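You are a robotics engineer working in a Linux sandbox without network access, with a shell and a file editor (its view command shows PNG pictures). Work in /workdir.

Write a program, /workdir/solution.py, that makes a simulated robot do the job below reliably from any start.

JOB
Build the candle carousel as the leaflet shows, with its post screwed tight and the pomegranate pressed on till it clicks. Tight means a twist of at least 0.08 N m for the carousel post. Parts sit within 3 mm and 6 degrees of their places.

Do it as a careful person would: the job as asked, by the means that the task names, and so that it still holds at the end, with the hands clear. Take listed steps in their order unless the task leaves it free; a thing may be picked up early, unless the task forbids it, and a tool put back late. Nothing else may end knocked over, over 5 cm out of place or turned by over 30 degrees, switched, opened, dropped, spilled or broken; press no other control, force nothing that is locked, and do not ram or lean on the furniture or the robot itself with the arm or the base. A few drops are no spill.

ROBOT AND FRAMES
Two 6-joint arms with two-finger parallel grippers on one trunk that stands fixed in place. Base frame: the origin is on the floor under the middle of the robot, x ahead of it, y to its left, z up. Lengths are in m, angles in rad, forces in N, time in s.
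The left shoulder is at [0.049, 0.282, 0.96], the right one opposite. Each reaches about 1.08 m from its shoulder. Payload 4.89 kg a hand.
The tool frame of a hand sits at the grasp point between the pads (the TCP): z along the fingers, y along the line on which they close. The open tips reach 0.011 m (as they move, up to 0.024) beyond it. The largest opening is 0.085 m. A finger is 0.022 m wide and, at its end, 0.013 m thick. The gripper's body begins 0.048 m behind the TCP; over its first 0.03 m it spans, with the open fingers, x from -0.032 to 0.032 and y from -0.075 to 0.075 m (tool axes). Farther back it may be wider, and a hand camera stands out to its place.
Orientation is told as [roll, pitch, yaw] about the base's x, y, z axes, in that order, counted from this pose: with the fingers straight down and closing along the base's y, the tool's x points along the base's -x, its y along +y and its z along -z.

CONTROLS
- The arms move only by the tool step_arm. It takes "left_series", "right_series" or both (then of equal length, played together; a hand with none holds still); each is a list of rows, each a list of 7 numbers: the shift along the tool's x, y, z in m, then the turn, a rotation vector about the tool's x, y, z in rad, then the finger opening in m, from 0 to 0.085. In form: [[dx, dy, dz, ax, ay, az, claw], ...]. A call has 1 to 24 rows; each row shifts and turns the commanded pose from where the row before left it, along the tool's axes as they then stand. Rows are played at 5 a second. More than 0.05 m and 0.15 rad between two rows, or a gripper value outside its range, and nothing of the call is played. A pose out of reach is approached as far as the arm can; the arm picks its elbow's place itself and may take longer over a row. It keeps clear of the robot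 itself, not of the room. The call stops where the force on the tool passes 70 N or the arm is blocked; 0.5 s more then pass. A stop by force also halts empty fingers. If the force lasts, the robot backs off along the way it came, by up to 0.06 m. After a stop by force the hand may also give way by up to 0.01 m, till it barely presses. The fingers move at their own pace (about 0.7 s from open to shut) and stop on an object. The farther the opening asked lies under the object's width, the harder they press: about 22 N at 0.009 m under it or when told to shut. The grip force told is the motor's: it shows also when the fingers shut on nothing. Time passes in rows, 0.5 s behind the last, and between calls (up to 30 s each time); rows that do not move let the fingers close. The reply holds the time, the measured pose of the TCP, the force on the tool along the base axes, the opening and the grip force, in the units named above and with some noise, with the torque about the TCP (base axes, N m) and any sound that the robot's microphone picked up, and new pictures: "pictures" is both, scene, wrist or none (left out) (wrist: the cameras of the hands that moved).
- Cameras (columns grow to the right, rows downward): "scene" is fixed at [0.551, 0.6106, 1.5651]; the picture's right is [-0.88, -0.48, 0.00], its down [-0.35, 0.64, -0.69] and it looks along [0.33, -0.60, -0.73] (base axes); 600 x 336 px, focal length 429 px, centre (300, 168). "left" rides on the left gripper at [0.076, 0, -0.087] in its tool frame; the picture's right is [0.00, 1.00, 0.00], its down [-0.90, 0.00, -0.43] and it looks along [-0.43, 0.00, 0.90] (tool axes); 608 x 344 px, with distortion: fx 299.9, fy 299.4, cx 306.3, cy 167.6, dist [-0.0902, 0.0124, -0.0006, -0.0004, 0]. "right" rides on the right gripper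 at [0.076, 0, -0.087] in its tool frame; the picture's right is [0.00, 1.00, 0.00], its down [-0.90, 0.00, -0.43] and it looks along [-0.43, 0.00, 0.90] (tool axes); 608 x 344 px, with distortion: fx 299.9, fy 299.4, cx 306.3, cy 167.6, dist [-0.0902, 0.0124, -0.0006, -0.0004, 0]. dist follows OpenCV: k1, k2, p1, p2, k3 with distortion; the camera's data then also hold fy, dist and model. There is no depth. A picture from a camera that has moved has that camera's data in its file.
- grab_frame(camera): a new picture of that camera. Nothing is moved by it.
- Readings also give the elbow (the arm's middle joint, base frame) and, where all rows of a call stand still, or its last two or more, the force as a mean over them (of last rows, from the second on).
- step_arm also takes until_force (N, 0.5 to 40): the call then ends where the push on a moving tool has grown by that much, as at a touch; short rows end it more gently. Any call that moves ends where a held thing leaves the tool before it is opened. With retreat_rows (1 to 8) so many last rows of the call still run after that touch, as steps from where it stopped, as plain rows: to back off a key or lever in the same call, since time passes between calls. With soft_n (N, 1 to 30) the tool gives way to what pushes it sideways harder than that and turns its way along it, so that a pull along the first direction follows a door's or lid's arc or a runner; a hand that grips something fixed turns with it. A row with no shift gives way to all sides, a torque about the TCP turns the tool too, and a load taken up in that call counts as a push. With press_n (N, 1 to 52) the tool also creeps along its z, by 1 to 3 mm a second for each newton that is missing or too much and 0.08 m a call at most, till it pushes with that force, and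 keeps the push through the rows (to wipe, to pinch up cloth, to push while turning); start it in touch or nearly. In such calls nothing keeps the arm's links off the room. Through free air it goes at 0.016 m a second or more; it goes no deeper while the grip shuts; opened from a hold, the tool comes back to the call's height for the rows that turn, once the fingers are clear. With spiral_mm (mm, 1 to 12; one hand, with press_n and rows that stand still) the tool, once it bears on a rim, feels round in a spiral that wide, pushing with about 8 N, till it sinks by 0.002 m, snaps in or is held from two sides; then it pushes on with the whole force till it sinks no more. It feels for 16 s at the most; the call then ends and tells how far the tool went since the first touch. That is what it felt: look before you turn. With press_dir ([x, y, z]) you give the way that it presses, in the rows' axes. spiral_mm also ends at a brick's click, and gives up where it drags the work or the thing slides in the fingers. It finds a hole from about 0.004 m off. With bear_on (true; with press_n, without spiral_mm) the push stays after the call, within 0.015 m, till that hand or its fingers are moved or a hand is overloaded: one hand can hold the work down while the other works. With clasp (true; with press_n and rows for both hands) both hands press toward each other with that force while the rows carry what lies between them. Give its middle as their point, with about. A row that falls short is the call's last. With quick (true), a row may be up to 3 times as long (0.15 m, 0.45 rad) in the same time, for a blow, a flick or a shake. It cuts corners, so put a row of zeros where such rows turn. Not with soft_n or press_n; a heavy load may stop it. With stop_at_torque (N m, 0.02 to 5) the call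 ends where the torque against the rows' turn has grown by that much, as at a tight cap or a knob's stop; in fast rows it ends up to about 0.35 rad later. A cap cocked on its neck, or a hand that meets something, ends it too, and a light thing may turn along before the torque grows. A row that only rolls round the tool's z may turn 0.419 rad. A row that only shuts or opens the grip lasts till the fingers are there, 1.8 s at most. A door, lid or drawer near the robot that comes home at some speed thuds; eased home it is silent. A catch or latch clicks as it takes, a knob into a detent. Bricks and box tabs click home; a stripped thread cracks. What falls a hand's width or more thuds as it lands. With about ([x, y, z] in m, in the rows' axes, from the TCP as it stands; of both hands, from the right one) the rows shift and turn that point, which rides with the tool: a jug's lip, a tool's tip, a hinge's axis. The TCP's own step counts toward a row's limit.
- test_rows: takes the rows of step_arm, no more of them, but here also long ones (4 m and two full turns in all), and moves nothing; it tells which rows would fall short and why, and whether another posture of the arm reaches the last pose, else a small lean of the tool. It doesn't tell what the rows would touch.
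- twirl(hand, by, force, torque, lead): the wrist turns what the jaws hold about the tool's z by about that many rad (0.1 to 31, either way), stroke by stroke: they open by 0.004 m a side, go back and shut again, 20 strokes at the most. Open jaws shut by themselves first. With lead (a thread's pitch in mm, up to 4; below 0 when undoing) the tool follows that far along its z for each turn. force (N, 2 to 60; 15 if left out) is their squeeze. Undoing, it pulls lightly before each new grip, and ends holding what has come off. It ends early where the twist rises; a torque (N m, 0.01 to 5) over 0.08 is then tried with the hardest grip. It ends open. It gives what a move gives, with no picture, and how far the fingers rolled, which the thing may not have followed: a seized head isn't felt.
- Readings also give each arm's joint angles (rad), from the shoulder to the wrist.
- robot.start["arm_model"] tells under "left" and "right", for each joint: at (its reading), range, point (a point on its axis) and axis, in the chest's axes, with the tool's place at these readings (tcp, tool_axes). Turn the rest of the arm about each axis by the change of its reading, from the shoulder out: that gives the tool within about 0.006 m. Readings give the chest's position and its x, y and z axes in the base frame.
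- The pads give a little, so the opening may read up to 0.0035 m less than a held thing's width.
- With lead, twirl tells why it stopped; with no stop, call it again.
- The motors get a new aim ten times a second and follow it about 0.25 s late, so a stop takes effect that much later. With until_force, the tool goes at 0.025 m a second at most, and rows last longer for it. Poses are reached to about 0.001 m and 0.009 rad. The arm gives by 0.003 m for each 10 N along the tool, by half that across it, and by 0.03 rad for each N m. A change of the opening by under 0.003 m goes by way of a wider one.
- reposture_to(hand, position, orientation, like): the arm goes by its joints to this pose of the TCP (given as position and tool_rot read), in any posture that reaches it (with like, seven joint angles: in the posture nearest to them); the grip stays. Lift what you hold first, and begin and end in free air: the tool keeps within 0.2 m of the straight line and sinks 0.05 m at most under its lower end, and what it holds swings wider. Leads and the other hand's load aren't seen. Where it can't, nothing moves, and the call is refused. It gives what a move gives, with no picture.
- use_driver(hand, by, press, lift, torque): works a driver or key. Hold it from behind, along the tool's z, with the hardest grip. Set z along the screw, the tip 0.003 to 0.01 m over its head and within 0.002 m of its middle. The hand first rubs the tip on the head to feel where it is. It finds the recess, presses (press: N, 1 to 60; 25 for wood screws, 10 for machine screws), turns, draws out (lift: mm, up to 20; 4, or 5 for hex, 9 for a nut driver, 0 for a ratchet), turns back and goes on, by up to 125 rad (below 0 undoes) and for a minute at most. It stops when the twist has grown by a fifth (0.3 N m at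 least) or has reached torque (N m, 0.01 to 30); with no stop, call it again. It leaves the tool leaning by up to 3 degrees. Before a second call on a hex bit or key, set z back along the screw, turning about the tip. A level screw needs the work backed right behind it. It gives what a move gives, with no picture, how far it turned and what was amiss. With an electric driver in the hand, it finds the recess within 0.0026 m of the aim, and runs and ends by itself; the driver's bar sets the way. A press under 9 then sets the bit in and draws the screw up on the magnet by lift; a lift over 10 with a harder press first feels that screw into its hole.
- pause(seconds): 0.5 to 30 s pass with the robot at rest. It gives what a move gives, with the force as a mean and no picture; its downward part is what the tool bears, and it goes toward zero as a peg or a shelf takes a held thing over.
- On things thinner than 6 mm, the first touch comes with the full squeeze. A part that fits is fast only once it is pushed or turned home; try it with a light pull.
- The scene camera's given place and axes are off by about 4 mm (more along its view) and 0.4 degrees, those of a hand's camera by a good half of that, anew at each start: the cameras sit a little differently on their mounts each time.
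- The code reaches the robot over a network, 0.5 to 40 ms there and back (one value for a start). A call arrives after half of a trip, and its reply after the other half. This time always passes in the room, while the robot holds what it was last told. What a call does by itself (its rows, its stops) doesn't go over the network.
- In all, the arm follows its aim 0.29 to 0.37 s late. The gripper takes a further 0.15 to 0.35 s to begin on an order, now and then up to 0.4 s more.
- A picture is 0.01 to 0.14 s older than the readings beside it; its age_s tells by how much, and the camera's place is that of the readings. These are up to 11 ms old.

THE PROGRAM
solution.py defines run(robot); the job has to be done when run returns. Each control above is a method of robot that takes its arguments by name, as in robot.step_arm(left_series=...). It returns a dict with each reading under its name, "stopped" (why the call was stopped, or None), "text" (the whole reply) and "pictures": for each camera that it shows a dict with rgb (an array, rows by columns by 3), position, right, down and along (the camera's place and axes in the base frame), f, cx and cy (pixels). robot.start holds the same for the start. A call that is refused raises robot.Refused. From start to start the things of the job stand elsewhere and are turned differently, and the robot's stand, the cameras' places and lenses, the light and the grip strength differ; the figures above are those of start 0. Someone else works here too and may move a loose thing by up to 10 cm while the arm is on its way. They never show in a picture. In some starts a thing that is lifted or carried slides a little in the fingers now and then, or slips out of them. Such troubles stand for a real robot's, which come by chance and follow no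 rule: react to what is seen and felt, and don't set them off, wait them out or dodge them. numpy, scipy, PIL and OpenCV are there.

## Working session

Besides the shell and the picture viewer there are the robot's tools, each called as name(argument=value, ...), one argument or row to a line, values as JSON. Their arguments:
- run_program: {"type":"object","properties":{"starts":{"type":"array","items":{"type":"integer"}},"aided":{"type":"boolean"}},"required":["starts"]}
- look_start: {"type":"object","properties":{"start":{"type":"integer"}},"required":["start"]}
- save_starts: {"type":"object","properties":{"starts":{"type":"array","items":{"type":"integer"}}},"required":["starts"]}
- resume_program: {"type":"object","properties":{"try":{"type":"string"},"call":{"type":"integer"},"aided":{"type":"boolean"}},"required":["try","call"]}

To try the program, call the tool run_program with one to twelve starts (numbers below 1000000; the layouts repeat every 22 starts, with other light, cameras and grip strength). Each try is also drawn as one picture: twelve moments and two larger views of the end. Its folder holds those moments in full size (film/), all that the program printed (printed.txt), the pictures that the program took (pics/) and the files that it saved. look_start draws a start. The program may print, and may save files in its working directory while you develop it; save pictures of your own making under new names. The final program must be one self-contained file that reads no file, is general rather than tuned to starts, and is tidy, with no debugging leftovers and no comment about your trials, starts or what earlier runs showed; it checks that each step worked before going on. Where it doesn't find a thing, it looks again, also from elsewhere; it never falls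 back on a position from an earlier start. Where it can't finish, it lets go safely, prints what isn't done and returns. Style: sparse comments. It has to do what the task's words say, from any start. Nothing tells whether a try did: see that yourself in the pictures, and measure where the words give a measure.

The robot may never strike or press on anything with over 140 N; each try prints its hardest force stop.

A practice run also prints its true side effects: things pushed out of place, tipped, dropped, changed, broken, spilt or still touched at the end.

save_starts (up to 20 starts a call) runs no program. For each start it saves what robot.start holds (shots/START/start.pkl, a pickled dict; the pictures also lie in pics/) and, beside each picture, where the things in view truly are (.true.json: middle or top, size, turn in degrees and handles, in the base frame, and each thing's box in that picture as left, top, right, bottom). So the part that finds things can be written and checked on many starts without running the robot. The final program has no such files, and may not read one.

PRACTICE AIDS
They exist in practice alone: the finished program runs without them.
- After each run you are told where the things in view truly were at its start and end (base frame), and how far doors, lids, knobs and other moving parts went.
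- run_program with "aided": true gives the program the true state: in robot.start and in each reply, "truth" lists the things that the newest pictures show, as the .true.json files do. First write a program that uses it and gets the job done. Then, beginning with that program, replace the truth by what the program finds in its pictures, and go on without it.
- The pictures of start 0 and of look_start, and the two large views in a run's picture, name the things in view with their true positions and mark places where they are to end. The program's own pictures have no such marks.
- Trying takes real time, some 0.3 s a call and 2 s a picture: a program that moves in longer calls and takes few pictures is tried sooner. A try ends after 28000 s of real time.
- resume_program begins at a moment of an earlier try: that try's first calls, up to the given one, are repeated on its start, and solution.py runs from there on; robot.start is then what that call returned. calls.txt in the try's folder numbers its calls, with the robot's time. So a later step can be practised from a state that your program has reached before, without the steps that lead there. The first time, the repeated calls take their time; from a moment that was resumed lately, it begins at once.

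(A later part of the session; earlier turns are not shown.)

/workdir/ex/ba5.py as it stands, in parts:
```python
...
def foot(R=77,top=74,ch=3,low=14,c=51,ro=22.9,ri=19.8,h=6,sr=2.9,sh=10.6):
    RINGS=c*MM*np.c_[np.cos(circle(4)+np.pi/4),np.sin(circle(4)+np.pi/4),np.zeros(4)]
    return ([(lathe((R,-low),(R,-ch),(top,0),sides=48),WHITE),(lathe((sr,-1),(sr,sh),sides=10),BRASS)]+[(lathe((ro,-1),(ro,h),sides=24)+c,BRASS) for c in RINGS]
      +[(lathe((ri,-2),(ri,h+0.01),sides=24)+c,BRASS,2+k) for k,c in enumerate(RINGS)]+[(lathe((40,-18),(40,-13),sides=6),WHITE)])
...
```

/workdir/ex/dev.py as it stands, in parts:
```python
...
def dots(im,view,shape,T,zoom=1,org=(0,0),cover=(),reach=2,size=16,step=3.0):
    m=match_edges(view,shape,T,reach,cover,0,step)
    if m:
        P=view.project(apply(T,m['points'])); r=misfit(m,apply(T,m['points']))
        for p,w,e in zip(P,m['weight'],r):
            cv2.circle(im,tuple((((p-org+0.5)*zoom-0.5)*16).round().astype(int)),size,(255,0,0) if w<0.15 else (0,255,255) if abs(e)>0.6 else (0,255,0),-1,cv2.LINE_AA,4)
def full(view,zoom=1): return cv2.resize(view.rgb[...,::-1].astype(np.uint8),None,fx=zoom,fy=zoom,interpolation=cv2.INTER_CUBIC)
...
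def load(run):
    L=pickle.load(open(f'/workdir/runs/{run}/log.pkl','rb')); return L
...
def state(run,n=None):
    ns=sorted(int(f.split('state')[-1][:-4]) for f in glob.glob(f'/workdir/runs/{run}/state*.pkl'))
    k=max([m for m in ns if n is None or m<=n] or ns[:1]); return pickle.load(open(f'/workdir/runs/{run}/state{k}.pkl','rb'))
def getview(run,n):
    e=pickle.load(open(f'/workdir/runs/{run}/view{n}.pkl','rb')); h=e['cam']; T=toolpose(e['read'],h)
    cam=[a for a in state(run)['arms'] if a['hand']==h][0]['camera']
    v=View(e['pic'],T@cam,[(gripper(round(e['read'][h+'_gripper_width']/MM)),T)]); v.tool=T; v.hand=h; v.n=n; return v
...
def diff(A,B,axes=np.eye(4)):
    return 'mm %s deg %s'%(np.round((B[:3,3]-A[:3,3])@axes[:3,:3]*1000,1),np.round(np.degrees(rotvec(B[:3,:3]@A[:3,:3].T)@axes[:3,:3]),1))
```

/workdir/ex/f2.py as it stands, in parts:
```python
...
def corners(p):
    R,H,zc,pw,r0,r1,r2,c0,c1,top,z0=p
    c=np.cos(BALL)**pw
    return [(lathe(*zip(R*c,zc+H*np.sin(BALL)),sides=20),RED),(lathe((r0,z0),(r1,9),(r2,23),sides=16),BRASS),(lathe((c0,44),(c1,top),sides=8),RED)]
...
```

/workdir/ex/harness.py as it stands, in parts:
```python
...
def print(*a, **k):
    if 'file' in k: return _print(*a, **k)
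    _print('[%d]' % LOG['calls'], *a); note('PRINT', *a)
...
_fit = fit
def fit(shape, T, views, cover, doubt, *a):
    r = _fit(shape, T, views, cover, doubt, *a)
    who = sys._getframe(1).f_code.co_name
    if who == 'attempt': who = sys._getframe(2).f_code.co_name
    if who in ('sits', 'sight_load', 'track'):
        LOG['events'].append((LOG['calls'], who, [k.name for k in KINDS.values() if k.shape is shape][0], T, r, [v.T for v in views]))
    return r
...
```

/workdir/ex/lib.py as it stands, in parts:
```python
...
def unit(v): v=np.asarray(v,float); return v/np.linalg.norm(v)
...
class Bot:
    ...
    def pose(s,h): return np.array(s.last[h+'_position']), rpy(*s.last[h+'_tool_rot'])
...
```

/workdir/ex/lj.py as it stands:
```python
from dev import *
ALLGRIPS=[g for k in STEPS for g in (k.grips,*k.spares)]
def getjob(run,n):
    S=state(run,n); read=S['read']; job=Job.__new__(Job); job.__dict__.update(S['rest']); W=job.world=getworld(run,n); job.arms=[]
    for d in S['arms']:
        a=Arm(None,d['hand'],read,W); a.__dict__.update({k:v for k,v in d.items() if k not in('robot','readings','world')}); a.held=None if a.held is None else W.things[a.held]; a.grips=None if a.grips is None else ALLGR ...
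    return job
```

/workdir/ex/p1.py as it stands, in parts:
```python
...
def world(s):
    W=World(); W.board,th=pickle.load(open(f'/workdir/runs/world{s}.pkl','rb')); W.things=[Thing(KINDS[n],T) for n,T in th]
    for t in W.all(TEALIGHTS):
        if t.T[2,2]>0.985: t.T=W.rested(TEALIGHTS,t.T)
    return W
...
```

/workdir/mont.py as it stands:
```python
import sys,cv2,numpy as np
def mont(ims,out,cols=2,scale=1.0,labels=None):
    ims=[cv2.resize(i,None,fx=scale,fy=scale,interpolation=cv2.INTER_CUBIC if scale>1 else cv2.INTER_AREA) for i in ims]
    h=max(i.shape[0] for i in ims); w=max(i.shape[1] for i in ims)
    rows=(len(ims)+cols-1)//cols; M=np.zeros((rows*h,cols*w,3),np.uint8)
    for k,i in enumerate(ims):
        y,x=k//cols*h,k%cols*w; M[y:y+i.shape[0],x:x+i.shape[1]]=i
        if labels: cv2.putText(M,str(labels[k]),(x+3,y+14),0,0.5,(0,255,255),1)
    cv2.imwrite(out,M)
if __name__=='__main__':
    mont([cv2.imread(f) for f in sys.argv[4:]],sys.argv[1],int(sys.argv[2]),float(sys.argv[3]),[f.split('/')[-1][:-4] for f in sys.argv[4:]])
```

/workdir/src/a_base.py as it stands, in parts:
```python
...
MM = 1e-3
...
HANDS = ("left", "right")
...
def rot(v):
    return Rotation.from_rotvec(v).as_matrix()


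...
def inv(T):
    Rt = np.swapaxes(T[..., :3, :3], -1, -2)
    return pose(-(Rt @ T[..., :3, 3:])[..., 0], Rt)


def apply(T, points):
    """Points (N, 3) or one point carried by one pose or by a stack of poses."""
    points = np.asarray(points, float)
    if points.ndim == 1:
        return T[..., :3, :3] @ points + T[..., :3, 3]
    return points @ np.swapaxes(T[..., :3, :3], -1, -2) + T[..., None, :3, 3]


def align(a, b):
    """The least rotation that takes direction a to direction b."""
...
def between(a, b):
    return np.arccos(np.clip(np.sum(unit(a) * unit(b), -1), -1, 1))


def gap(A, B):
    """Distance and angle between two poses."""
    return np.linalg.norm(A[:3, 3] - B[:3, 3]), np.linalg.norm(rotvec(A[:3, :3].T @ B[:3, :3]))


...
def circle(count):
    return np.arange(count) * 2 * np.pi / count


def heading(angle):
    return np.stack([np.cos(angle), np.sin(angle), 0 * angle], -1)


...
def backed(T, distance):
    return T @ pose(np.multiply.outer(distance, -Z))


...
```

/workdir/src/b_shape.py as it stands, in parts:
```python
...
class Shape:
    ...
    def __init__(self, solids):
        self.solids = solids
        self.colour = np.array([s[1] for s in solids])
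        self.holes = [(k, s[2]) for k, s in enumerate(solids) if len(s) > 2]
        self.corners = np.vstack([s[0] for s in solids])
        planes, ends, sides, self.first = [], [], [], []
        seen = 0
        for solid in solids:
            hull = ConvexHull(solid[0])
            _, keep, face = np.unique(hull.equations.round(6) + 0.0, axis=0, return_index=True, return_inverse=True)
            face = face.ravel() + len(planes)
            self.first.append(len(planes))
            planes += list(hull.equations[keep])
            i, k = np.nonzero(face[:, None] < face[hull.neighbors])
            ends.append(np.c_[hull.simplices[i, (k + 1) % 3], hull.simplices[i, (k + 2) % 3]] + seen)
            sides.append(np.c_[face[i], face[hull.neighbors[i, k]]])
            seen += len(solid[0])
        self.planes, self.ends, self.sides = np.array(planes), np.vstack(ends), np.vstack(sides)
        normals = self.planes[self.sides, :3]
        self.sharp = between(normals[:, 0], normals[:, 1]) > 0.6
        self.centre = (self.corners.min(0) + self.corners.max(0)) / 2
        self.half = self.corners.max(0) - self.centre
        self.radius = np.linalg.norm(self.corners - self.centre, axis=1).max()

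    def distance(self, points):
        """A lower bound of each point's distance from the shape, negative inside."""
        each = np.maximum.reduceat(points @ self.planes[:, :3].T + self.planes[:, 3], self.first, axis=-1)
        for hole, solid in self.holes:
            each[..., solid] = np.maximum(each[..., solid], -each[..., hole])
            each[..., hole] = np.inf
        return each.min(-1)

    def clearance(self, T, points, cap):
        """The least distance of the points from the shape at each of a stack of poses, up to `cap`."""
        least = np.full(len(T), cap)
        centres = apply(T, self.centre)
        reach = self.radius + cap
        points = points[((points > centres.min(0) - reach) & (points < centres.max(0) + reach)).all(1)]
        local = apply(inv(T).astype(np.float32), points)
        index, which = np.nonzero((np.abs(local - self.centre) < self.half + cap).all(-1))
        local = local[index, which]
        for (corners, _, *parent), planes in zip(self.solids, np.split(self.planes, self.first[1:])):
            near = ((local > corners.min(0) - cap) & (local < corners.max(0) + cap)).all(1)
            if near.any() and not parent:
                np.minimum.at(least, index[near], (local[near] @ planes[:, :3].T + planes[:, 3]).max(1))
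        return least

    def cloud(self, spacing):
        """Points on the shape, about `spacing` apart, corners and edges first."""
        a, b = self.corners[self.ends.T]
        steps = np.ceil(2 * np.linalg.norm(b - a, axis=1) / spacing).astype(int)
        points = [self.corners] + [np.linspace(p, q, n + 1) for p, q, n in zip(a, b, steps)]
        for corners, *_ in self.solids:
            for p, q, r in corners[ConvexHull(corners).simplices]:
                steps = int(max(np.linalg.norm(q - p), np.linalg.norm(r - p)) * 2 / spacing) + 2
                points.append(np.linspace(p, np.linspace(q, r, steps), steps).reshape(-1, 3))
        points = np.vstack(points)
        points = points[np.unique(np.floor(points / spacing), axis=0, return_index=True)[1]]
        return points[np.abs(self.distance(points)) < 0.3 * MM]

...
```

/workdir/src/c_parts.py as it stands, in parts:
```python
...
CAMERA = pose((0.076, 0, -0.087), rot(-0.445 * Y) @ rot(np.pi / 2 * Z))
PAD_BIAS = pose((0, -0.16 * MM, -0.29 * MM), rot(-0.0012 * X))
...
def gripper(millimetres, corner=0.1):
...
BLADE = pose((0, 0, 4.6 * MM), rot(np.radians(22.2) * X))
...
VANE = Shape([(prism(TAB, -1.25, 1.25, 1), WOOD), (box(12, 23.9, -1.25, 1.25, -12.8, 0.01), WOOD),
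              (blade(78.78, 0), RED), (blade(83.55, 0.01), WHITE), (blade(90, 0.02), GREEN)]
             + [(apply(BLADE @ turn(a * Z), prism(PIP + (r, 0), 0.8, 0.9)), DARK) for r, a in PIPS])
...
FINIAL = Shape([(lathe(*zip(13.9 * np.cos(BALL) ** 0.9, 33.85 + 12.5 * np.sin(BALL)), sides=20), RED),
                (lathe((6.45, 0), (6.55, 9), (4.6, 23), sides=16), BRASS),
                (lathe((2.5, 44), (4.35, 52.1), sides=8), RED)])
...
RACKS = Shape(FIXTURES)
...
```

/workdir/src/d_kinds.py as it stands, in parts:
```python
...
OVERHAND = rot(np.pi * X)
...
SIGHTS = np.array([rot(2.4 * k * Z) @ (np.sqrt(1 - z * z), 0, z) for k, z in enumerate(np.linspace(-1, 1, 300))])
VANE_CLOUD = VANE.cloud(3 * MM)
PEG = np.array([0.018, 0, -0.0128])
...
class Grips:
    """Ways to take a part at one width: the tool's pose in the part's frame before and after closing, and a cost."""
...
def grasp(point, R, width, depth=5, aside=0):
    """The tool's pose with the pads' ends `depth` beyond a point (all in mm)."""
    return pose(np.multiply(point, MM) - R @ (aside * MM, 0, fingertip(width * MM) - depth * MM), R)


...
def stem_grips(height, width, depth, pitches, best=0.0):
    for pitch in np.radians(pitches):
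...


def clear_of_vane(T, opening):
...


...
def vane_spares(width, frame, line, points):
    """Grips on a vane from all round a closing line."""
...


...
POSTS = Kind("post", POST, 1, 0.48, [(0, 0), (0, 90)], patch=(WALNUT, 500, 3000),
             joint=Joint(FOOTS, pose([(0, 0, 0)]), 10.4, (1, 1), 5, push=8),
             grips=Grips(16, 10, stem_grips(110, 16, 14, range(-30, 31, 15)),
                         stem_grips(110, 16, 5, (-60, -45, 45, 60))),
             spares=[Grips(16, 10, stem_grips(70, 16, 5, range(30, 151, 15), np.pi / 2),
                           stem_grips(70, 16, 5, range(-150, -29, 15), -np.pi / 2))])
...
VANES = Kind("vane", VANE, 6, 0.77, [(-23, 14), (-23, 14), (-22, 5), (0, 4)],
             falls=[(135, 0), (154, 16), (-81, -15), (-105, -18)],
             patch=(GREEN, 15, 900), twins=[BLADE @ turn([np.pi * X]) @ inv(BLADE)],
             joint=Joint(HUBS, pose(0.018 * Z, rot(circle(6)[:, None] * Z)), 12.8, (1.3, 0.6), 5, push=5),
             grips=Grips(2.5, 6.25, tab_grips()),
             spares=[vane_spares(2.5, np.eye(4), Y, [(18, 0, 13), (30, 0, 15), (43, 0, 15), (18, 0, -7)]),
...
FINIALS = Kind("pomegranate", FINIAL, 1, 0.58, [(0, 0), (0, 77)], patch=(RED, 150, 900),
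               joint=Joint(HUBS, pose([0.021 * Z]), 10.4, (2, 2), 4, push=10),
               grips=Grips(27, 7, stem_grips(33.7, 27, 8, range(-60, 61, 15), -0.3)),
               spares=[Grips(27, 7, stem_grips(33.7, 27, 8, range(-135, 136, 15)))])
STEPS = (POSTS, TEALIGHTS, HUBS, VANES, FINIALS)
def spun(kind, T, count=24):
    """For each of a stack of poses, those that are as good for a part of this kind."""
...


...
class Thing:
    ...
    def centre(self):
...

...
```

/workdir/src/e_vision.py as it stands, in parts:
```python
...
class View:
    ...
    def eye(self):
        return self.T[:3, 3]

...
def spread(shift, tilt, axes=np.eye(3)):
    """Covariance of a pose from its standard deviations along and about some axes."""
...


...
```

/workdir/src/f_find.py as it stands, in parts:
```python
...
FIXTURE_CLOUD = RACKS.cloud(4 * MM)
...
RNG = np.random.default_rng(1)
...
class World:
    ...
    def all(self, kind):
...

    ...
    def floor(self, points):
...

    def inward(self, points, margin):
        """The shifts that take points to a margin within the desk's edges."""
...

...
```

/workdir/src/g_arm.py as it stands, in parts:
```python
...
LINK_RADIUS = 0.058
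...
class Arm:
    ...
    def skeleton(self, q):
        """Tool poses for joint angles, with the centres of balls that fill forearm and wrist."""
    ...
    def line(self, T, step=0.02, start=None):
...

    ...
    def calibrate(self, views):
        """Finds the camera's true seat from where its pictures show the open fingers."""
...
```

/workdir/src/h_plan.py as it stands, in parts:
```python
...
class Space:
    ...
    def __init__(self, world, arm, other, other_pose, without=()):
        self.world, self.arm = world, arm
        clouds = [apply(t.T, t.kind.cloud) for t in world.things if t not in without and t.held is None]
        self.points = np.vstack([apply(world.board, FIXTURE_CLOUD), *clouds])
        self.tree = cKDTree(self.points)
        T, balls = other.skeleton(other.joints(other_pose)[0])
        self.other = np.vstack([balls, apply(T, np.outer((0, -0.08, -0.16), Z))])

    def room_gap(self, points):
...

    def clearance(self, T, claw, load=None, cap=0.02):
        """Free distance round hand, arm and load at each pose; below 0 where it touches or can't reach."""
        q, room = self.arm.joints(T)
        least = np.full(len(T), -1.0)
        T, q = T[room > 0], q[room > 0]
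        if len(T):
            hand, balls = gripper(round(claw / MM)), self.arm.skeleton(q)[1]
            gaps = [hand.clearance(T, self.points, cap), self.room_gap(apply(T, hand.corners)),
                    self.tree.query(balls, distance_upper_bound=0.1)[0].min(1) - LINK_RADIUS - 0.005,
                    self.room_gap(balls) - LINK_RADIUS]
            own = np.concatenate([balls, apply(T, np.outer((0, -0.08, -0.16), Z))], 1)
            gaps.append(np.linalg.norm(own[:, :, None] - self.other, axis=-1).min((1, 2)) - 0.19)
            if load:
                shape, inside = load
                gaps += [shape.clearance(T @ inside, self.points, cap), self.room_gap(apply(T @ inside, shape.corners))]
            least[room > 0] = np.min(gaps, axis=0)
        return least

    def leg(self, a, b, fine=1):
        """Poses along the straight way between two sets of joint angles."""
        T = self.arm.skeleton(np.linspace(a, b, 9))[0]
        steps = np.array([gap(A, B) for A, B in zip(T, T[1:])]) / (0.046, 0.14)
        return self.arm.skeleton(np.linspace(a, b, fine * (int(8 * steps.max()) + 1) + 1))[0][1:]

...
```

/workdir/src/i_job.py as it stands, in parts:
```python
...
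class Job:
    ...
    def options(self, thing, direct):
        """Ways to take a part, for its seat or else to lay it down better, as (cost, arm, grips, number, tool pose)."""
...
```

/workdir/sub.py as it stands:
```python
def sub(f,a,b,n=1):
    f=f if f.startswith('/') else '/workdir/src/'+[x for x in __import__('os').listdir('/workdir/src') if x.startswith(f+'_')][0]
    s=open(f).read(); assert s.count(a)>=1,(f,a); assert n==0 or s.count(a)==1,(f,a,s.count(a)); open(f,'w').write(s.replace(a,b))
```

```bash
cd /workdir/ex; cat > c2.py <<'E'
from dev import *
run='023_start54'
vs=[getview(run,n) for n in range(1,12) if os.path.exists(f'/workdir/runs/{run}/view{n}.pkl')]
vs=[v for v in vs if v.hand=='right']; print([v.n for v in vs])
for v in vs: v.T,v.cover=CAMERA,[]
G=gripper(85.2,5.1); sight=CAMERA[:3,2]
for d in (-0.009,-0.006,-0.003,0,0.003,0.006,0.009):
    t0=time.time(); T,s,c=fit(G,pose(d*sight),vs,(),spread(0.003,0.003),(14,10,6,3,2,2)); print(d,'%.2f %.0f'%(s,c),diff(CAMERA,inv(T)@CAMERA,CAMERA),'%.1fs'%(time.time()-t0))
T,s,c=fit(G,np.eye(4),vs,(),spread(0.003,0.003),(14,10,6,3,2,2))
ims=[]
for P in (np.eye(4),T):
    im=full(vs[0],2); dots(im,vs[0],G,P,2); ims.append(im[200:])
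cv2.imwrite('/workdir/v.png',np.vstack(ims))
E
python c2.py && echo ok
```

```text
[2, 3, 4, 5]
-0.009 0.61 1369 mm [-0.4  4.1  4.9] deg [-0.2 -0.4  0.7] 2.6s
-0.006 0.99 2120 mm [-3.9  3.4 -1.3] deg [-0.1 -0.2  0.1] 2.4s
-0.003 0.99 2123 mm [-3.9  3.4 -1.2] deg [-0.1 -0.2  0.1] 2.5s
0 0.54 1079 mm [-2.5 -0.1 -0.9] deg [-1.3 -0.9 -0.8] 2.1s
0.003 0.47 935 mm [-1.8 -1.3 -1.2] deg [-1.6 -1.2 -1.3] 2.1s
0.006 0.46 913 mm [-1.6 -1.7 -1.4] deg [-1.7 -1.3 -1.4] 2.1s
0.009 0.48 910 mm [  0.8   1.8 -13.3] deg [ 0.2 -0.1  0.6] 2.3s
ok
```

View /workdir/v.png

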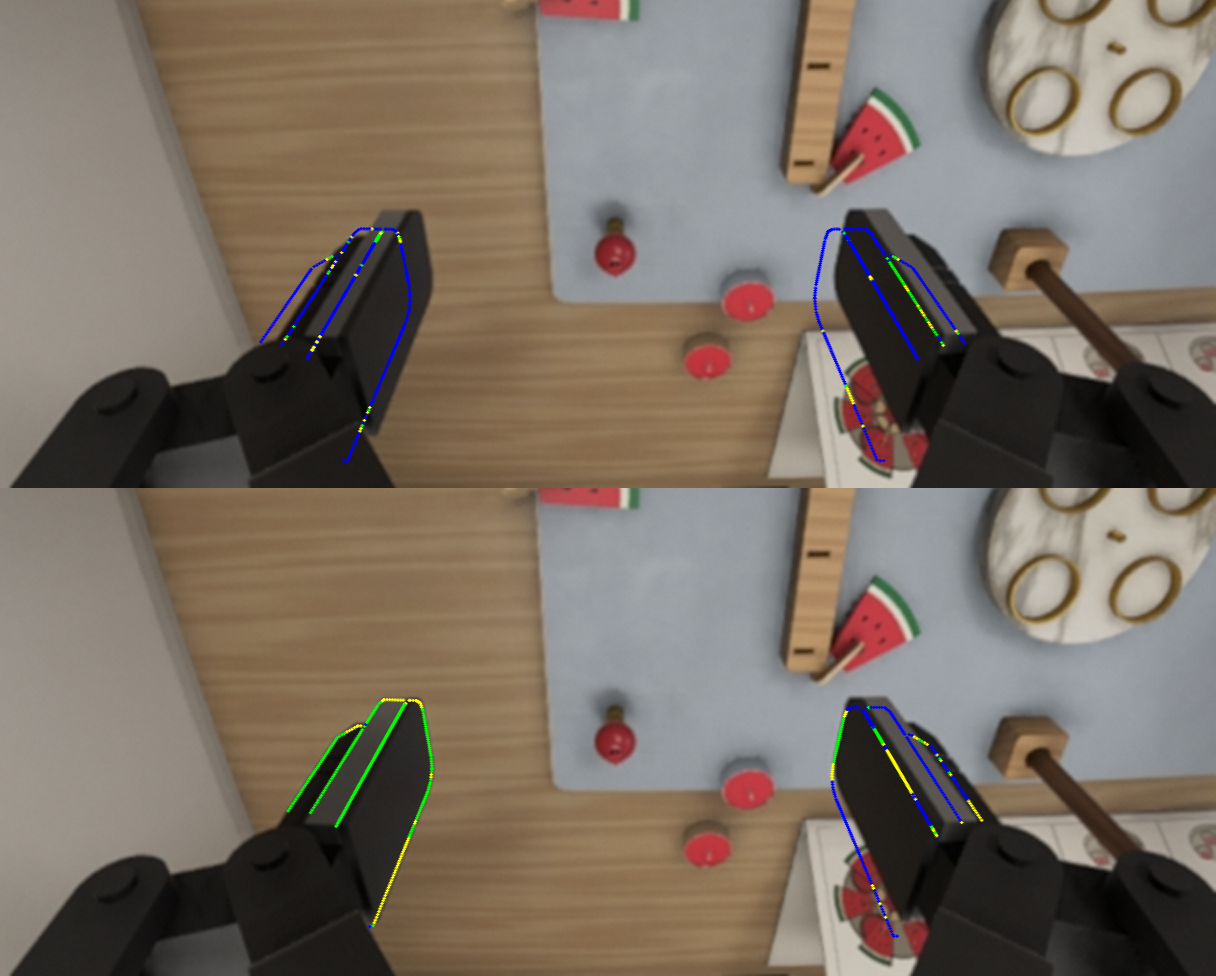

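```bash
cd /workdir; python - <<'E'
from sub import sub
sub('g','''        bare = [copy.copy(view) for view in views]
        for view in bare:
            view.T, view.cover = CAMERA, []
        T, share, _ = fit(gripper(85.2, 5.1), np.eye(4), bare, (), spread(0.003, 0.003), (14, 10, 6, 3, 2, 2))
        if share > 0.6:
            camera = inv(T) @ CAMERA @ PAD_BIAS
            for view in views:
                view.T = view.T @ inv(self.camera) @ camera
            self.camera = camera
''','''        bare, fits = [copy.copy(view) for view in views], []
        for view in bare:
            view.T, view.cover = CAMERA, []
        for shift in (CAMERA[:3, 3] - self.camera[:3, 3], *RNG.normal(0, 0.0035, (30, 3))):
            fits.append(fit(gripper(85.2, 5.1), pose(shift), bare, (), spread(0.005, 0.003), (14, 10, 6, 3, 2, 2)))
            if fits[-1][1] > 0.9:
                break
        T, share, _ = max(fits, key=itemgetter(1))
        if share > 0.7:
            camera = inv(T) @ CAMERA @ PAD_BIAS
            for view in views:
                view.T = view.T @ inv(self.camera) @ camera
            self.camera = camera
''')
E
cd ex; cat > c3.py <<'E'
from dev import *
import types
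calls=[0]; _fit=fit
def fit(*a):
    r=_fit(*a); calls[0]+=1; calls.append(r[1]); return r
C0=CAMERA.copy(); rng=np.random.default_rng(0)
for run in sys.argv[1:]:
    vs=[getview(run,n) for n in range(1,10) if os.path.exists(f'/workdir/runs/{run}/view{n}.pkl')]
    for h in HANDS:
        v=[x for x in vs if x.hand==h][:1]; o=[]; ref=None
        for k in range(4):
            CAMERA=C0 if k==0 else ref@pose(rng.normal(0,1,3)*(0.003,0.003,0.005))
            a=types.SimpleNamespace(camera=CAMERA); calls[:]=[0]; Arm.calibrate(a,v)
            if k==0: ref=a.camera
            o.append('%d:%.2f(%.1f)'%(calls[0],max(calls[1:]),gap(ref,a.camera)[0]*1e3))
        print(run[4:],h[0],*o,end=' | ')
    print()
E
time python c3.py 023_start54 023_start53 023_start48 023_start47 022_start17 023_start46
```

```text
Traceback (most recent call last):
  File "/workdir/ex/c3.py", line 15, in <module>
    o.append('%d:%.2f(%.1f)'%(calls[0],max(calls[1:]),gap(ref,a.camera)[0]*1e3))
                                       ~~~^^^^^^^^^^^
ValueError: max() iterable argument is empty

real	0m9.805s
user	0m9.041s
sys	0m0.732s
```

```bash
cd /workdir/ex; cat > mc.py <<'E'
# Monte Carlo: where a part may land after a slip, is there a grip (and a way to it)?
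from lj import *
import re
def held_states(runs):
    out=collections.defaultdict(list)
    for run in runs:
        for f in glob.glob('/workdir/runs/%s/state*.pkl'%run):
            n=int(re.findall(r'state(\d+)',f)[0]); S=pickle.load(open(f,'rb'))
            for d in S['arms']:
                if d['held'] is not None: out[S['world']['things'][d['held']]['kind']].append((run,n))
    return {k:sorted(v) for k,v in out.items()}
def overlap(W,t,T):
    P=apply(T,t.kind.cloud)
    for shape,Q in [(RACKS,W.board)]+[(o.shape,o.T) for o in W.things if o is not t]:
        if np.linalg.norm(apply(Q,shape.centre)-P.mean(0))<shape.radius+t.shape.radius and shape.distance(apply(inv(Q),P)).min()<-0.0003: return True
    return False
def rest(W,t,xy,R,floor=None):
    c=np.r_[xy,0.]; low=((t.shape.corners-t.shape.centre)@R[2]).min()
    c[2]=(W.floor(c) if floor is None else floor)-low+0.0004; return pose(c-R@t.shape.centre,R)
def sample(job,rng):
    arm=[a for a in job.arms if a.held][0]; t=arm.held; W=job.world; k=t.kind
    start=t.centre.copy(); arm.held=None; t.held=None; t.tries=0
    for _ in range(500):
        u=rng.uniform(); xy=(start+(W.foot.centre-start)*u)[:2]+rng.normal(0,0.03,2)
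        lies=k.lies[1:] if k in (POSTS,FINIALS) else k.lies
        R=rot(rng.uniform(0,7)*Z)@lies[rng.integers(len(lies))]
        T=rest(W,t,xy,R)
        if overlap(W,t,T) or W.inward(np.r_[xy,0],0.02).any(): continue
        rolls=k is not VANES and abs(R[2,2])<0.5
        d=heading(np.array(rng.uniform(0,7)))[:2]
        for s in range(int(rng.uniform(0,0.12 if rolls else 0.03)/0.002)):
            T2=rest(W,t,xy+0.002*d,R)
            if T2[2,3]>T[2,3]+0.002 or overlap(W,t,T2) or W.inward(np.r_[xy+0.002*d,0],0.02).any(): break
            T,xy=T2,xy+0.002*d
        t.T=T; break
    for a in job.arms: a.aim=a.rest; a.busy=False
    return t
def feasible(job,t):
    for direct in (True,False):
        if job.options(t,direct): return 'direct' if direct else 'spare'
    return 'none'
if __name__=='__main__':
    runs=[r for r in sorted(os.listdir('/workdir/runs')) if r[:4] in('022_','023_') and r!='023_start54']
    H=held_states(runs); N=int(sys.argv[1]); 
    for name in sys.argv[2:]:
        res=collections.Counter(); bad=[]; t0=time.time()
        for i in range(N):
            rng=np.random.default_rng(i); run,n=H[name][rng.integers(len(H[name]))]
            job=getjob(run,n); t=sample(job,rng); r=feasible(job,t); res[r]+=1
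            if r=='none':
                d=t.centre-job.world.foot.T[:3,3]; bad.append('%d:r%.0f z%.0f tilt%.0f'%(i,1e3*np.hypot(*d[:2]),1e3*d[2],np.degrees(between(t.T[:3,2],Z))))
        print(name,dict(res),'%.1fs each'%((time.time()-t0)/N),'; '.join(bad),flush=True)
E
(timeout 560 python mc.py 80 pomegranate tealight hub > mc1.txt 2>&1 &) ; timeout 560 python mc.py 80 post vane; sleep 5; cat mc1.txt
```

```text
post {'spare': 20, 'none': 54, 'direct': 6} 1.6s each 1:r53 z8 tilt90; 2:r96 z-10 tilt90; 3:r221 z-10 tilt90; 5:r23 z8 tilt90; 7:r87 z-10 tilt90; 11:r105 z-10 tilt90; 12:r85 z-10 tilt90; 13:r244 z-10 tilt90; 15:r141 z-10 tilt90; 17:r199 z-10 tilt90; 18:r39 z8 tilt90; 20:r94 z-10 tilt90; 22:r96 z-10 tilt90; 24:r63 z8 tilt90; 25:r40 z8 tilt90; 26:r107 z-10 tilt90; 27:r133 z-10 tilt90; 28:r92 z-10 tilt90; 29:r214 z-19 tilt90; 30:r127 z-10 tilt90; 31:r119 z-10 tilt90; 33:r89 z-10 tilt90; 34:r98 z-10 tilt90; 35:r86 z-10 tilt90; 36:r86 z-10 tilt90; 37:r141 z-10 tilt90; 38:r161 z-10 tilt90; 41:r61 z8 tilt90; 42:r136 z-10 tilt90; 43:r109 z-10 tilt90; 44:r118 z-10 tilt90; 45:r93 z-10 tilt90; 48:r167 z-10 tilt90; 49:r87 z-10 tilt90; 50:r101 z-10 tilt90; 51:r107 z-10 tilt90; 53:r103 z-10 tilt90; 54:r109 z-10 tilt90; 55:r133 z-10 tilt90; 57:r98 z-10 tilt90; 58:r111 z-10 tilt90; 61:r129 z-10 tilt90; 62:r133 z-10 tilt90; 63:r141 z-10 tilt90; 64:r48 z8 tilt90; 66:r170 z-10 tilt90; 69:r40 z8 tilt90; 70:r114 z-10 tilt90; 72:r95 z-10 tilt90; 73:r98 z-10 tilt90; 74:r139 z-10 tilt90; 75:r131 z-10 tilt90; 77:r89 z-10 tilt90; 79:r119 z-10 tilt90
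vane {'direct': 32, 'spare': 36, 'none': 12} 0.8s each 16:r287 z-5 tilt135; 23:r118 z-5 tilt135; 33:r96 z-3 tilt4; 41:r275 z-5 tilt135; 44:r115 z-5 tilt135; 45:r126 z-5 tilt135; 50:r291 z-5 tilt135; 61:r187 z-5 tilt150; 64:r91 z-1 tilt104; 69:r142 z-5 tilt135; 73:r64 z10 tilt27; 76:r133 z-5 tilt135
pomegranate {'spare': 16, 'none': 37, 'direct': 27} 2.4s each 1:r43 z13 tilt77; 4:r95 z-5 tilt77; 6:r38 z13 tilt77; 7:r202 z-5 tilt77; 9:r117 z-14 tilt77; 10:r93 z-5 tilt77; 12:r27 z13 tilt77; 13:r266 z-14 tilt77; 15:r367 z-14 tilt77; 18:r154 z-5 tilt77; 19:r77 z13 tilt77; 22:r128 z-5 tilt77; 24:r150 z-5 tilt77; 25:r208 z-5 tilt77; 27:r67 z13 tilt77; 28:r66 z13 tilt77; 37:r220 z-5 tilt77; 38:r99 z-5 tilt77; 40:r69 z13 tilt77; 41:r53 z13 tilt77; 44:r30 z13 tilt77; 49:r151 z-5 tilt77; 50:r95 z-5 tilt77; 51:r126 z-5 tilt77; 53:r76 z13 tilt77; 54:r92 z-5 tilt77; 56:r163 z-5 tilt77; 57:r130 z-5 tilt77; 62:r60 z13 tilt77; 65:r375 z-14 tilt77; 70:r18 z13 tilt77; 71:r90 z-5 tilt77; 73:r298 z-14 tilt77; 75:r28 z13 tilt77; 76:r211 z-5 tilt77; 78:r63 z13 tilt77; 79:r408 z-14 tilt77
```

```bash
cd /workdir/ex; sleep 120; cat mc1.txt | tail -2; sed -i 's/for h in HANDS:/for h in HANDS:\n        if not [x for x in vs if x.hand==h]: continue/; s/a=types.SimpleNamespace(camera=CAMERA); calls\[:\]=\[0\]; Arm.calibrate(a,v)/G["CAMERA"]=CAMERA; a=types.SimpleNamespace(camera=CAMERA); calls[:]=[0]; Arm.calibrate(a,v)/; s/^C0=/G=Arm.calibrate.__globals__; G["fit"]=fit; C0=/' c3.py; time python c3.py 023_start54 023_start53 023_start48 023_start47 022_start17 023_start46
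```

```text
pomegranate {'spare': 16, 'none': 37, 'direct': 27} 2.4s each 1:r43 z13 tilt77; 4:r95 z-5 tilt77; 6:r38 z13 tilt77; 7:r202 z-5 tilt77; 9:r117 z-14 tilt77; 10:r93 z-5 tilt77; 12:r27 z13 tilt77; 13:r266 z-14 tilt77; 15:r367 z-14 tilt77; 18:r154 z-5 tilt77; 19:r77 z13 tilt77; 22:r128 z-5 tilt77; 24:r150 z-5 tilt77; 25:r208 z-5 tilt77; 27:r67 z13 tilt77; 28:r66 z13 tilt77; 37:r220 z-5 tilt77; 38:r99 z-5 tilt77; 40:r69 z13 tilt77; 41:r53 z13 tilt77; 44:r30 z13 tilt77; 49:r151 z-5 tilt77; 50:r95 z-5 tilt77; 51:r126 z-5 tilt77; 53:r76 z13 tilt77; 54:r92 z-5 tilt77; 56:r163 z-5 tilt77; 57:r130 z-5 tilt77; 62:r60 z13 tilt77; 65:r375 z-14 tilt77; 70:r18 z13 tilt77; 71:r90 z-5 tilt77; 73:r298 z-14 tilt77; 75:r28 z13 tilt77; 76:r211 z-5 tilt77; 78:r63 z13 tilt77; 79:r408 z-14 tilt77
tealight {'spare': 42, 'none': 4, 'direct': 34} 2.2s each 1:r149 z-10 tilt0; 21:r369 z-19 tilt180; 28:r228 z-10 tilt180; 53:r126 z-10 tilt180
start54 l 1:0.99(0.0) 1:0.99(0.0) 1:0.99(0.0) 1:0.99(0.0) | start54 r 1:0.99(0.0) 1:0.98(0.1) 4:0.98(0.1) 1:0.98(0.1) | 
start53 l 1:0.99(0.0) 1:0.99(0.1) 1:0.99(0.1) 1:0.99(0.1) | start53 r 1:0.92(0.0) 1:0.92(0.1) 1:0.92(0.1) 1:0.92(0.1) | 
start48 l 1:0.97(0.0) 1:0.97(0.0) 1:0.97(0.0) 1:0.97(0.0) | start48 r 1:0.99(0.0) 1:0.99(0.1) 1:0.99(0.0) 1:0.99(0.0) | 
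start47 l 1:0.99(0.0) 1:0.99(0.0) 1:0.99(0.1) 1:0.99(0.1) | start47 r 1:0.97(0.0) 1:0.97(0.1) 1:0.97(0.1) 2:0.97(0.1) | 
start17 l 1:0.98(0.0) 1:0.98(0.1) 1:0.98(0.1) 1:0.99(0.1) | start17 r 1:0.99(0.0) 1:0.99(0.0) 1:0.99(0.0) 6:0.99(0.0) | 
start46 l 1:0.98(0.0) 1:0.98(0.1) 1:0.99(0.1) 1:0.99(0.1) | start46 r 1:0.98(0.0) 4:0.98(0.1) 1:0.98(0.1) 1:0.98(0.0) | 
real	0m55.534s
user	0m52.163s
sys	0m1.194s
```

```bash
cd /workdir; python - <<'E'
from sub import sub
sub('g','if fits[-1][1] > 0.9:','if fits[-1][1] > 0.85:')
sub('d','''        self.before, self.after, self.cost = map(np.array, zip(*itertools.chain(*ways)))
''','''        self.before, self.after, self.cost = map(np.array, zip(*itertools.chain(*ways)))

    def narrowed(self):
        """The same grips for tight spots, with the fingers barely open."""
        return Grips(self.width / MM, 2.8, zip(self.before, self.after, self.cost + 1))
''')
sub('d','''def stem_grips(height, width, depth, pitches, best=0.0):
    for pitch in np.radians(pitches):
        T = grasp((0, 0, height), OVERHAND @ rot(pitch * Y), width, depth)
        yield T, T, 0.6 * (pitch - best) ** 2 + 4 / depth
''','''def stem_grips(height, width, depth, pitches, best=0.0):
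    for pitch in np.radians(pitches):
        T = grasp((0, 0, height), OVERHAND @ rot(pitch * Y), width, depth)
        yield T, T, 0.6 * (pitch - best) ** 2 + 4 / depth


def side_grips(heights, width, depth, lean, aside=0):
    """Grips across the axis of a lying part, the first heights preferred."""
    for (k, height), pitch, sign in itertools.product(enumerate(heights), range(-lean, lean + 1, 15), (1, -1)):
        R = OVERHAND @ rot(sign * np.radians(90 + pitch) * Y)
        T = grasp((0, 0, height), R, width, depth, sign * aside)
        yield T, T, 0.6 * np.radians(pitch) ** 2 + 0.3 * k
''')
sub('d','''def clear_of_vane(T, opening):
    poses = backed(T, np.array([0, 0.006, 0.012, 0.03]))
    return gripper(round(opening)).clearance(poses, VANE_CLOUD, 0.002).min() > 0.0008
''','''def clear_of(cloud, T, opening):
    poses = backed(T, np.array([0, 0.006, 0.012, 0.03]))
    return gripper(round(opening)).clearance(poses, cloud, 0.002).min() > 0.0008
''')
sub('d','clear_of_vane(T, 15)','clear_of(VANE_CLOUD, T, 15)')
sub('d','''def vane_spares(width, frame, line, points):
    """Grips on a vane from all round a closing line."""
    ways = [frame @ grasp(point, align(Y, sign * line) @ rot(pitch * Y), width)
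            for point in points for sign in (1, -1) for pitch in circle(24)]
    return Grips(width, 6, [(T, T, 0) for T in ways if clear_of_vane(T, width + 12)])
''','''def all_round(cloud, width, line, points, frame=np.eye(4), cost=0):
    """Grips from all round a closing line that keep clear of the rest of the part."""
    ways = [frame @ grasp(point, align(Y, sign * unit(line)) @ rot(pitch * Y), width)
            for point in points for sign in (1, -1) for pitch in circle(24)]
    return Grips(width, 6, [(T, T, cost) for T in ways if clear_of(cloud, T, width + 12)])
''')
sub('d','''             spares=[vane_spares(2.5, np.eye(4), Y, [(18, 0, 13), (30, 0, 15), (43, 0, 15), (18, 0, -7)]),
                     vane_spares(1.7, BLADE, Z, [(66, 12, 0), (66, -12, 0), (78, 0, 0)]),
                     vane_spares(37.7, np.eye(4), X, [(30.85, 0, 13), (30.85, 0, 15)])])''',
'''             spares=[all_round(VANE_CLOUD, 2.5, Y, [(18, 0, 13), (30, 0, 15), (43, 0, 15), (18, 0, -7)]),
                     all_round(VANE_CLOUD, 1.7, Z, [(66, 12, 0), (66, -12, 0), (78, 0, 0)], BLADE),
                     all_round(VANE_CLOUD, 37.7, X, [(30.85, 0, 13), (30.85, 0, 15)]),
                     all_round(VANE_CLOUD, 11.9, X, [(17.95, 0, -8)], cost=1)])''')
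sub('d','''             spares=[Grips(16, 10, stem_grips(70, 16, 5, range(30, 151, 15), np.pi / 2),
                           stem_grips(70, 16, 5, range(-150, -29, 15), -np.pi / 2))])''',
'''             spares=[Grips(16, 8, side_grips((70, 90, 50, 110, 30, 8, 124), 16, 4, 45))])''')
sub('d','''               spares=[Grips(27, 7, stem_grips(33.7, 27, 8, range(-135, 136, 15)))])''',
'''               spares=[Grips(27, 7, *(stem_grips(33.7, 27, depth, range(-135, 136, 15)) for depth in (8, 2.5))),
                       all_round(FINIAL.corners, 53.2, (0.22, 0, 1), [(1, 0, 26.3)], cost=2),
                       Grips(13, 5, side_grips((5,), 13, 3, 30, -4))])''')
sub('d','''        self.joint, self.grips, self.spares = joint, grips, spares
''','''        self.joint, self.grips, self.spares = joint, grips, [*spares, *(spare.narrowed() for spare in spares)]
''')
sub('h','''        R = min(thing.kind.rests @ thing.held[:3, :3].T, key=lambda R: R[2, 2])
''','''        rests = np.vstack(spun(thing.kind, pose(R=thing.kind.rests)) @ inv(thing.held))
        R = rests[rests[:, 2, 2].argmin(), :3, :3]
''')
E
cd ex; python - <<'E'
from dev import *
for k in STEPS: print(k.name,[(round(g.width*1e3,1),len(g.cost)) for g in k.spares])
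g=FINIALS.spares[2]; print(g.before[:2].round(3))
print(tail if 0 else open('mc1.txt').read().splitlines()[-1])
E
sed -i 's/if overlap(W,t,T) or W.inward(np.r_\[xy,0\],0.02).any(): continue/if overlap(W,t,T) or W.inward(np.r_[xy,0],0.02).any() or (k is FINIALS and T[2,3]>W.foot.T[2,3] and rng.uniform()<0.85): continue/' mc.py
sed -i "s/for k in STEPS for g in (k.grips,\*k.spares)\]/for k in STEPS for g in (k.grips,*k.spares)]/; s/a.grips=None if a.grips is None else ALLGRIPS\[a.grips\]/a.grips=None if a.grips is None else ALLGRIPS[a.grips] if run[:3]>'023' else a.held and a.held.kind.grips/" lj.py
(timeout 560 python mc.py 70 pomegranate > mc1.txt 2>&1 &) ; timeout 560 python mc.py 70 post vane; sleep 5; cat mc1.txt
```

```text
post [(16.0, 98), (16.0, 98)]
tealight [(38.0, 22), (38.0, 22)]
hub [(55.5, 22), (55.5, 22)]
vane [(2.5, 66), (1.7, 108), (37.7, 12), (11.9, 6), (2.5, 66), (1.7, 108), (37.7, 12), (11.9, 6)]
pomegranate [(27.0, 38), (53.2, 48), (13.0, 10), (27.0, 38), (53.2, 48), (13.0, 10)]
[[[ 0.5    0.     0.866 -0.017]
  [ 0.    -1.    -0.     0.   ]
  [ 0.866  0.    -0.5    0.019]
  [ 0.     0.     0.     1.   ]]

 [[ 0.5    0.    -0.866  0.017]
  [-0.    -1.    -0.     0.   ]
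  [-0.866  0.    -0.5    0.019]
  [ 0.     0.     0.     1.   ]]]
hub {'spare': 41, 'direct': 38, 'none': 1} 1.3s each 21:r299 z-18 tilt180
```

```bash
cd /workdir/ex; cat > p3.py <<'E'
from mc import *
import cProfile,pstats
H=held_states(['022_start14'])
run,n=H[sys.argv[1]][0]; job=getjob(run,n); t=sample(job,np.random.default_rng(2))
cProfile.run('o=job.options(t,False)','/tmp/p'); print(len(o)); pstats.Stats('/tmp/p').sort_stats('tottime').print_stats(6)
E
time timeout 300 python p3.py post | grep -v "^$" | cut -c1-150; free -m | head -2
```

```text
196
Mon Dec 21 16:48:31 2026    /tmp/p
         67027 function calls in 15.776 seconds
   Ordered by: internal time
   List reduced from 173 to 6 due to restriction <6>
   ncalls  tottime  percall  cumtime  percall filename:lineno(function)
       31    7.237    0.233   14.570    0.470 /workdir/src/b_shape.py:58(clearance)
     3854    4.349    0.001    4.349    0.001 {method 'reduce' of 'numpy.ufunc' objects}
      347    2.922    0.008    2.925    0.008 /workdir/src/a_base.py:57(apply)
       36    0.530    0.015   15.593    0.433 /workdir/src/h_plan.py:25(clearance)
       91    0.261    0.003    0.261    0.003 {method 'nonzero' of 'numpy.ndarray' objects}
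       62    0.061    0.001    0.181    0.003 /workdir/src/f_find.py:116(floor)
               total        used        free      shared  buff/cache   available
Mem:            3987         364        3559          13         293        3623
real	0m23.373s
user	0m19.406s
sys	0m3.653s
```

```bash
cd /workdir; python - <<'E'
from sub import sub
import re
s=open('src/b_shape.py').read()
a=s.index('    def clearance(self, T, points, cap):'); b=s.index('    def cloud(self')
s=s[:a]+'''    def clearance(self, T, tree, cap):
        """The least distance of a tree's points from the shape at each of a stack of poses, up to `cap`."""
        least, back = np.full(len(T), cap), inv(T)[:, :3].astype(np.float32)
        for (corners, _, *parent), planes in zip(self.solids, np.split(self.planes, self.first[1:])):
            if parent:
                continue
            low, high = corners.min(0), corners.max(0)
            reach = np.linalg.norm(corners - (low + high) / 2, axis=1).max() + cap
            pairs = cKDTree(apply(T, (low + high) / 2)).sparse_distance_matrix(tree, reach, output_type="ndarray")
            index = pairs["i"]
            local = np.einsum("nij,nj->ni", back[index, :, :3], tree.data[pairs["j"]]) + back[index, :, 3]
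            near = ((local > low - cap) & (local < high + cap)).all(1)
            np.minimum.at(least, index[near], (local[near] @ planes[:, :3].T + planes[:, 3]).max(1))
        return least

'''+s[b:]
s=s.replace("        self.half = self.corners.max(0) - self.centre\n","")
open('src/b_shape.py','w').write(s)
sub('d','VANE_CLOUD = VANE.cloud(3 * MM)','VANE_CLOUD = cKDTree(VANE.cloud(3 * MM))')
sub('d','all_round(FINIAL.corners,','all_round(cKDTree(FINIAL.corners),')
sub('h','''        self.points = np.vstack([apply(world.board, FIXTURE_CLOUD), *clouds])
        self.tree = cKDTree(self.points)
''','''        self.tree = cKDTree(np.vstack([apply(world.board, FIXTURE_CLOUD), *clouds]))
''')
s=open('src/h_plan.py').read()
a=s.index('        least = np.full(len(T), -1.0)'); b=s.index('    def leg(')
s=s[:a]+'''        bodies = [(gripper(round(claw / MM)), T)] + ([(load[0], T @ load[1])] if load else [])
        balls = self.arm.skeleton(q)[1]
        own = np.concatenate([balls, apply(T, np.outer((0, -0.08, -0.16), Z))], 1)
        least = np.min([np.where(room > 0, cap, -1), self.room_gap(balls) - LINK_RADIUS,
                        self.tree.query(balls, distance_upper_bound=0.1)[0].min(1) - LINK_RADIUS - 0.005,
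                        np.linalg.norm(own[:, :, None] - self.other, axis=-1).min((1, 2)) - 0.19,
                        *(self.room_gap(apply(P, shape.corners)) for shape, P in bodies)], axis=0)
        for shape, P in bodies:
            alive = least > -0.005
            least[alive] = np.minimum(least[alive], shape.clearance(P[alive], self.tree, cap))
        return least

'''+s[b:]
open('src/h_plan.py','w').write(s)
E
grep -n "\.half\|self\.points" src/h_plan.py src/i_job.py src/b_shape.py; cd ex; time timeout 300 python p3.py post | grep -v "^$" | cut -c1-150
```

```text
196
Mon Dec 21 16:49:18 2026    /tmp/p
         94090 function calls in 2.401 seconds
   Ordered by: internal time
   List reduced from 177 to 6 due to restriction <6>
   ncalls  tottime  percall  cumtime  percall filename:lineno(function)
       36    0.992    0.028    1.290    0.036 /workdir/src/b_shape.py:57(clearance)
       36    0.483    0.013    2.234    0.062 /workdir/src/h_plan.py:24(clearance)
     6957    0.188    0.000    0.188    0.000 {method 'reduce' of 'numpy.ufunc' objects}
      963    0.137    0.000    0.140    0.000 /workdir/src/a_base.py:57(apply)
      648    0.120    0.000    0.120    0.000 {built-in method numpy._core._multiarray_umath.c_einsum}
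       72    0.060    0.001    0.162    0.002 /workdir/src/f_find.py:116(floor)
real	0m11.686s
user	0m11.315s
sys	0m0.351s
```

```bash
cd /workdir/ex; (timeout 560 python mc.py 70 pomegranate > mc1.txt 2>&1 &) ; timeout 560 python mc.py 70 post vane; sleep 5; cat mc1.txt
```

```text
post {'spare': 63, 'none': 3, 'direct': 4} 1.5s each 3:r221 z-10 tilt90; 13:r244 z-10 tilt90; 29:r214 z-19 tilt90
vane {'direct': 28, 'spare': 34, 'none': 8} 0.9s each 16:r287 z-5 tilt135; 23:r118 z-5 tilt135; 33:r96 z-3 tilt4; 44:r115 z-5 tilt135; 45:r126 z-5 tilt135; 61:r187 z-5 tilt150; 64:r91 z-1 tilt104; 69:r142 z-5 tilt135
pomegranate {'spare': 36, 'direct': 26, 'none': 8} 2.0s each 15:r367 z-14 tilt77; 18:r154 z-5 tilt77; 19:r35 z13 tilt77; 24:r150 z-5 tilt77; 44:r19 z13 tilt77; 49:r151 z-5 tilt77; 51:r126 z-5 tilt77; 62:r90 z-5 tilt77
```

```bash
cd /workdir/ex; cat > mcv.py <<'E'
from mc import *
runs=[r for r in sorted(os.listdir('/workdir/runs')) if r[:4] in('022_','023_') and r!='023_start54']
H=held_states(runs); ims=[]
for spec in sys.argv[1:]:
    name,ids=spec.split(':')
    for i in map(int,ids.split(',')):
        rng=np.random.default_rng(i); run,n=H[name][rng.integers(len(H[name]))]
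        job=getjob(run,n); t=sample(job,rng); W=job.world; im=np.full((280,280,3),255,np.uint8); c=t.centre
        px=lambda P:np.c_[140-(P[:,1]-c[1])*1000,140-(P[:,0]-c[0])*1000].astype(int)
        cv2.polylines(im,[px(apply(W.board,np.array([(1,1,0),(1,-1,0),(-1,-1,0),(-1,1,0)])*(0.155,0.35,0)))],True,(150,150,150))
        P=np.vstack([apply(W.board,FIXTURE_CLOUD)]+[apply(o.T,o.kind.cloud) for o in W.things if o is not t]); P=P[np.argsort(P[:,2])]
        for p,q in zip(px(P),P): cv2.circle(im,tuple(p),1,(0,150,0) if q[2]<0.775 else (255,150,0),-1)
        for p in px(apply(t.T,t.kind.cloud)): cv2.circle(im,tuple(p),1,(0,0,255),-1)
        cv2.putText(im,'%s %d (%.2f %.2f)'%(name[:4],i,*c[:2]),(3,14),0,0.45,(0,0,0)); cv2.rectangle(im,(0,0),(279,279),0); ims.append(im)
while len(ims)%5: ims.append(ims[0]*0)
cv2.imwrite('/workdir/v.png',np.vstack([np.hstack(ims[k:k+5]) for k in range(0,len(ims),5)]))
E
python mcv.py post:3,13,29 vane:16,23,33,44,45,61,64,69 pomegranate:15,18,19,24,44,49,51,62 && echo ok
```

```text
ok
```

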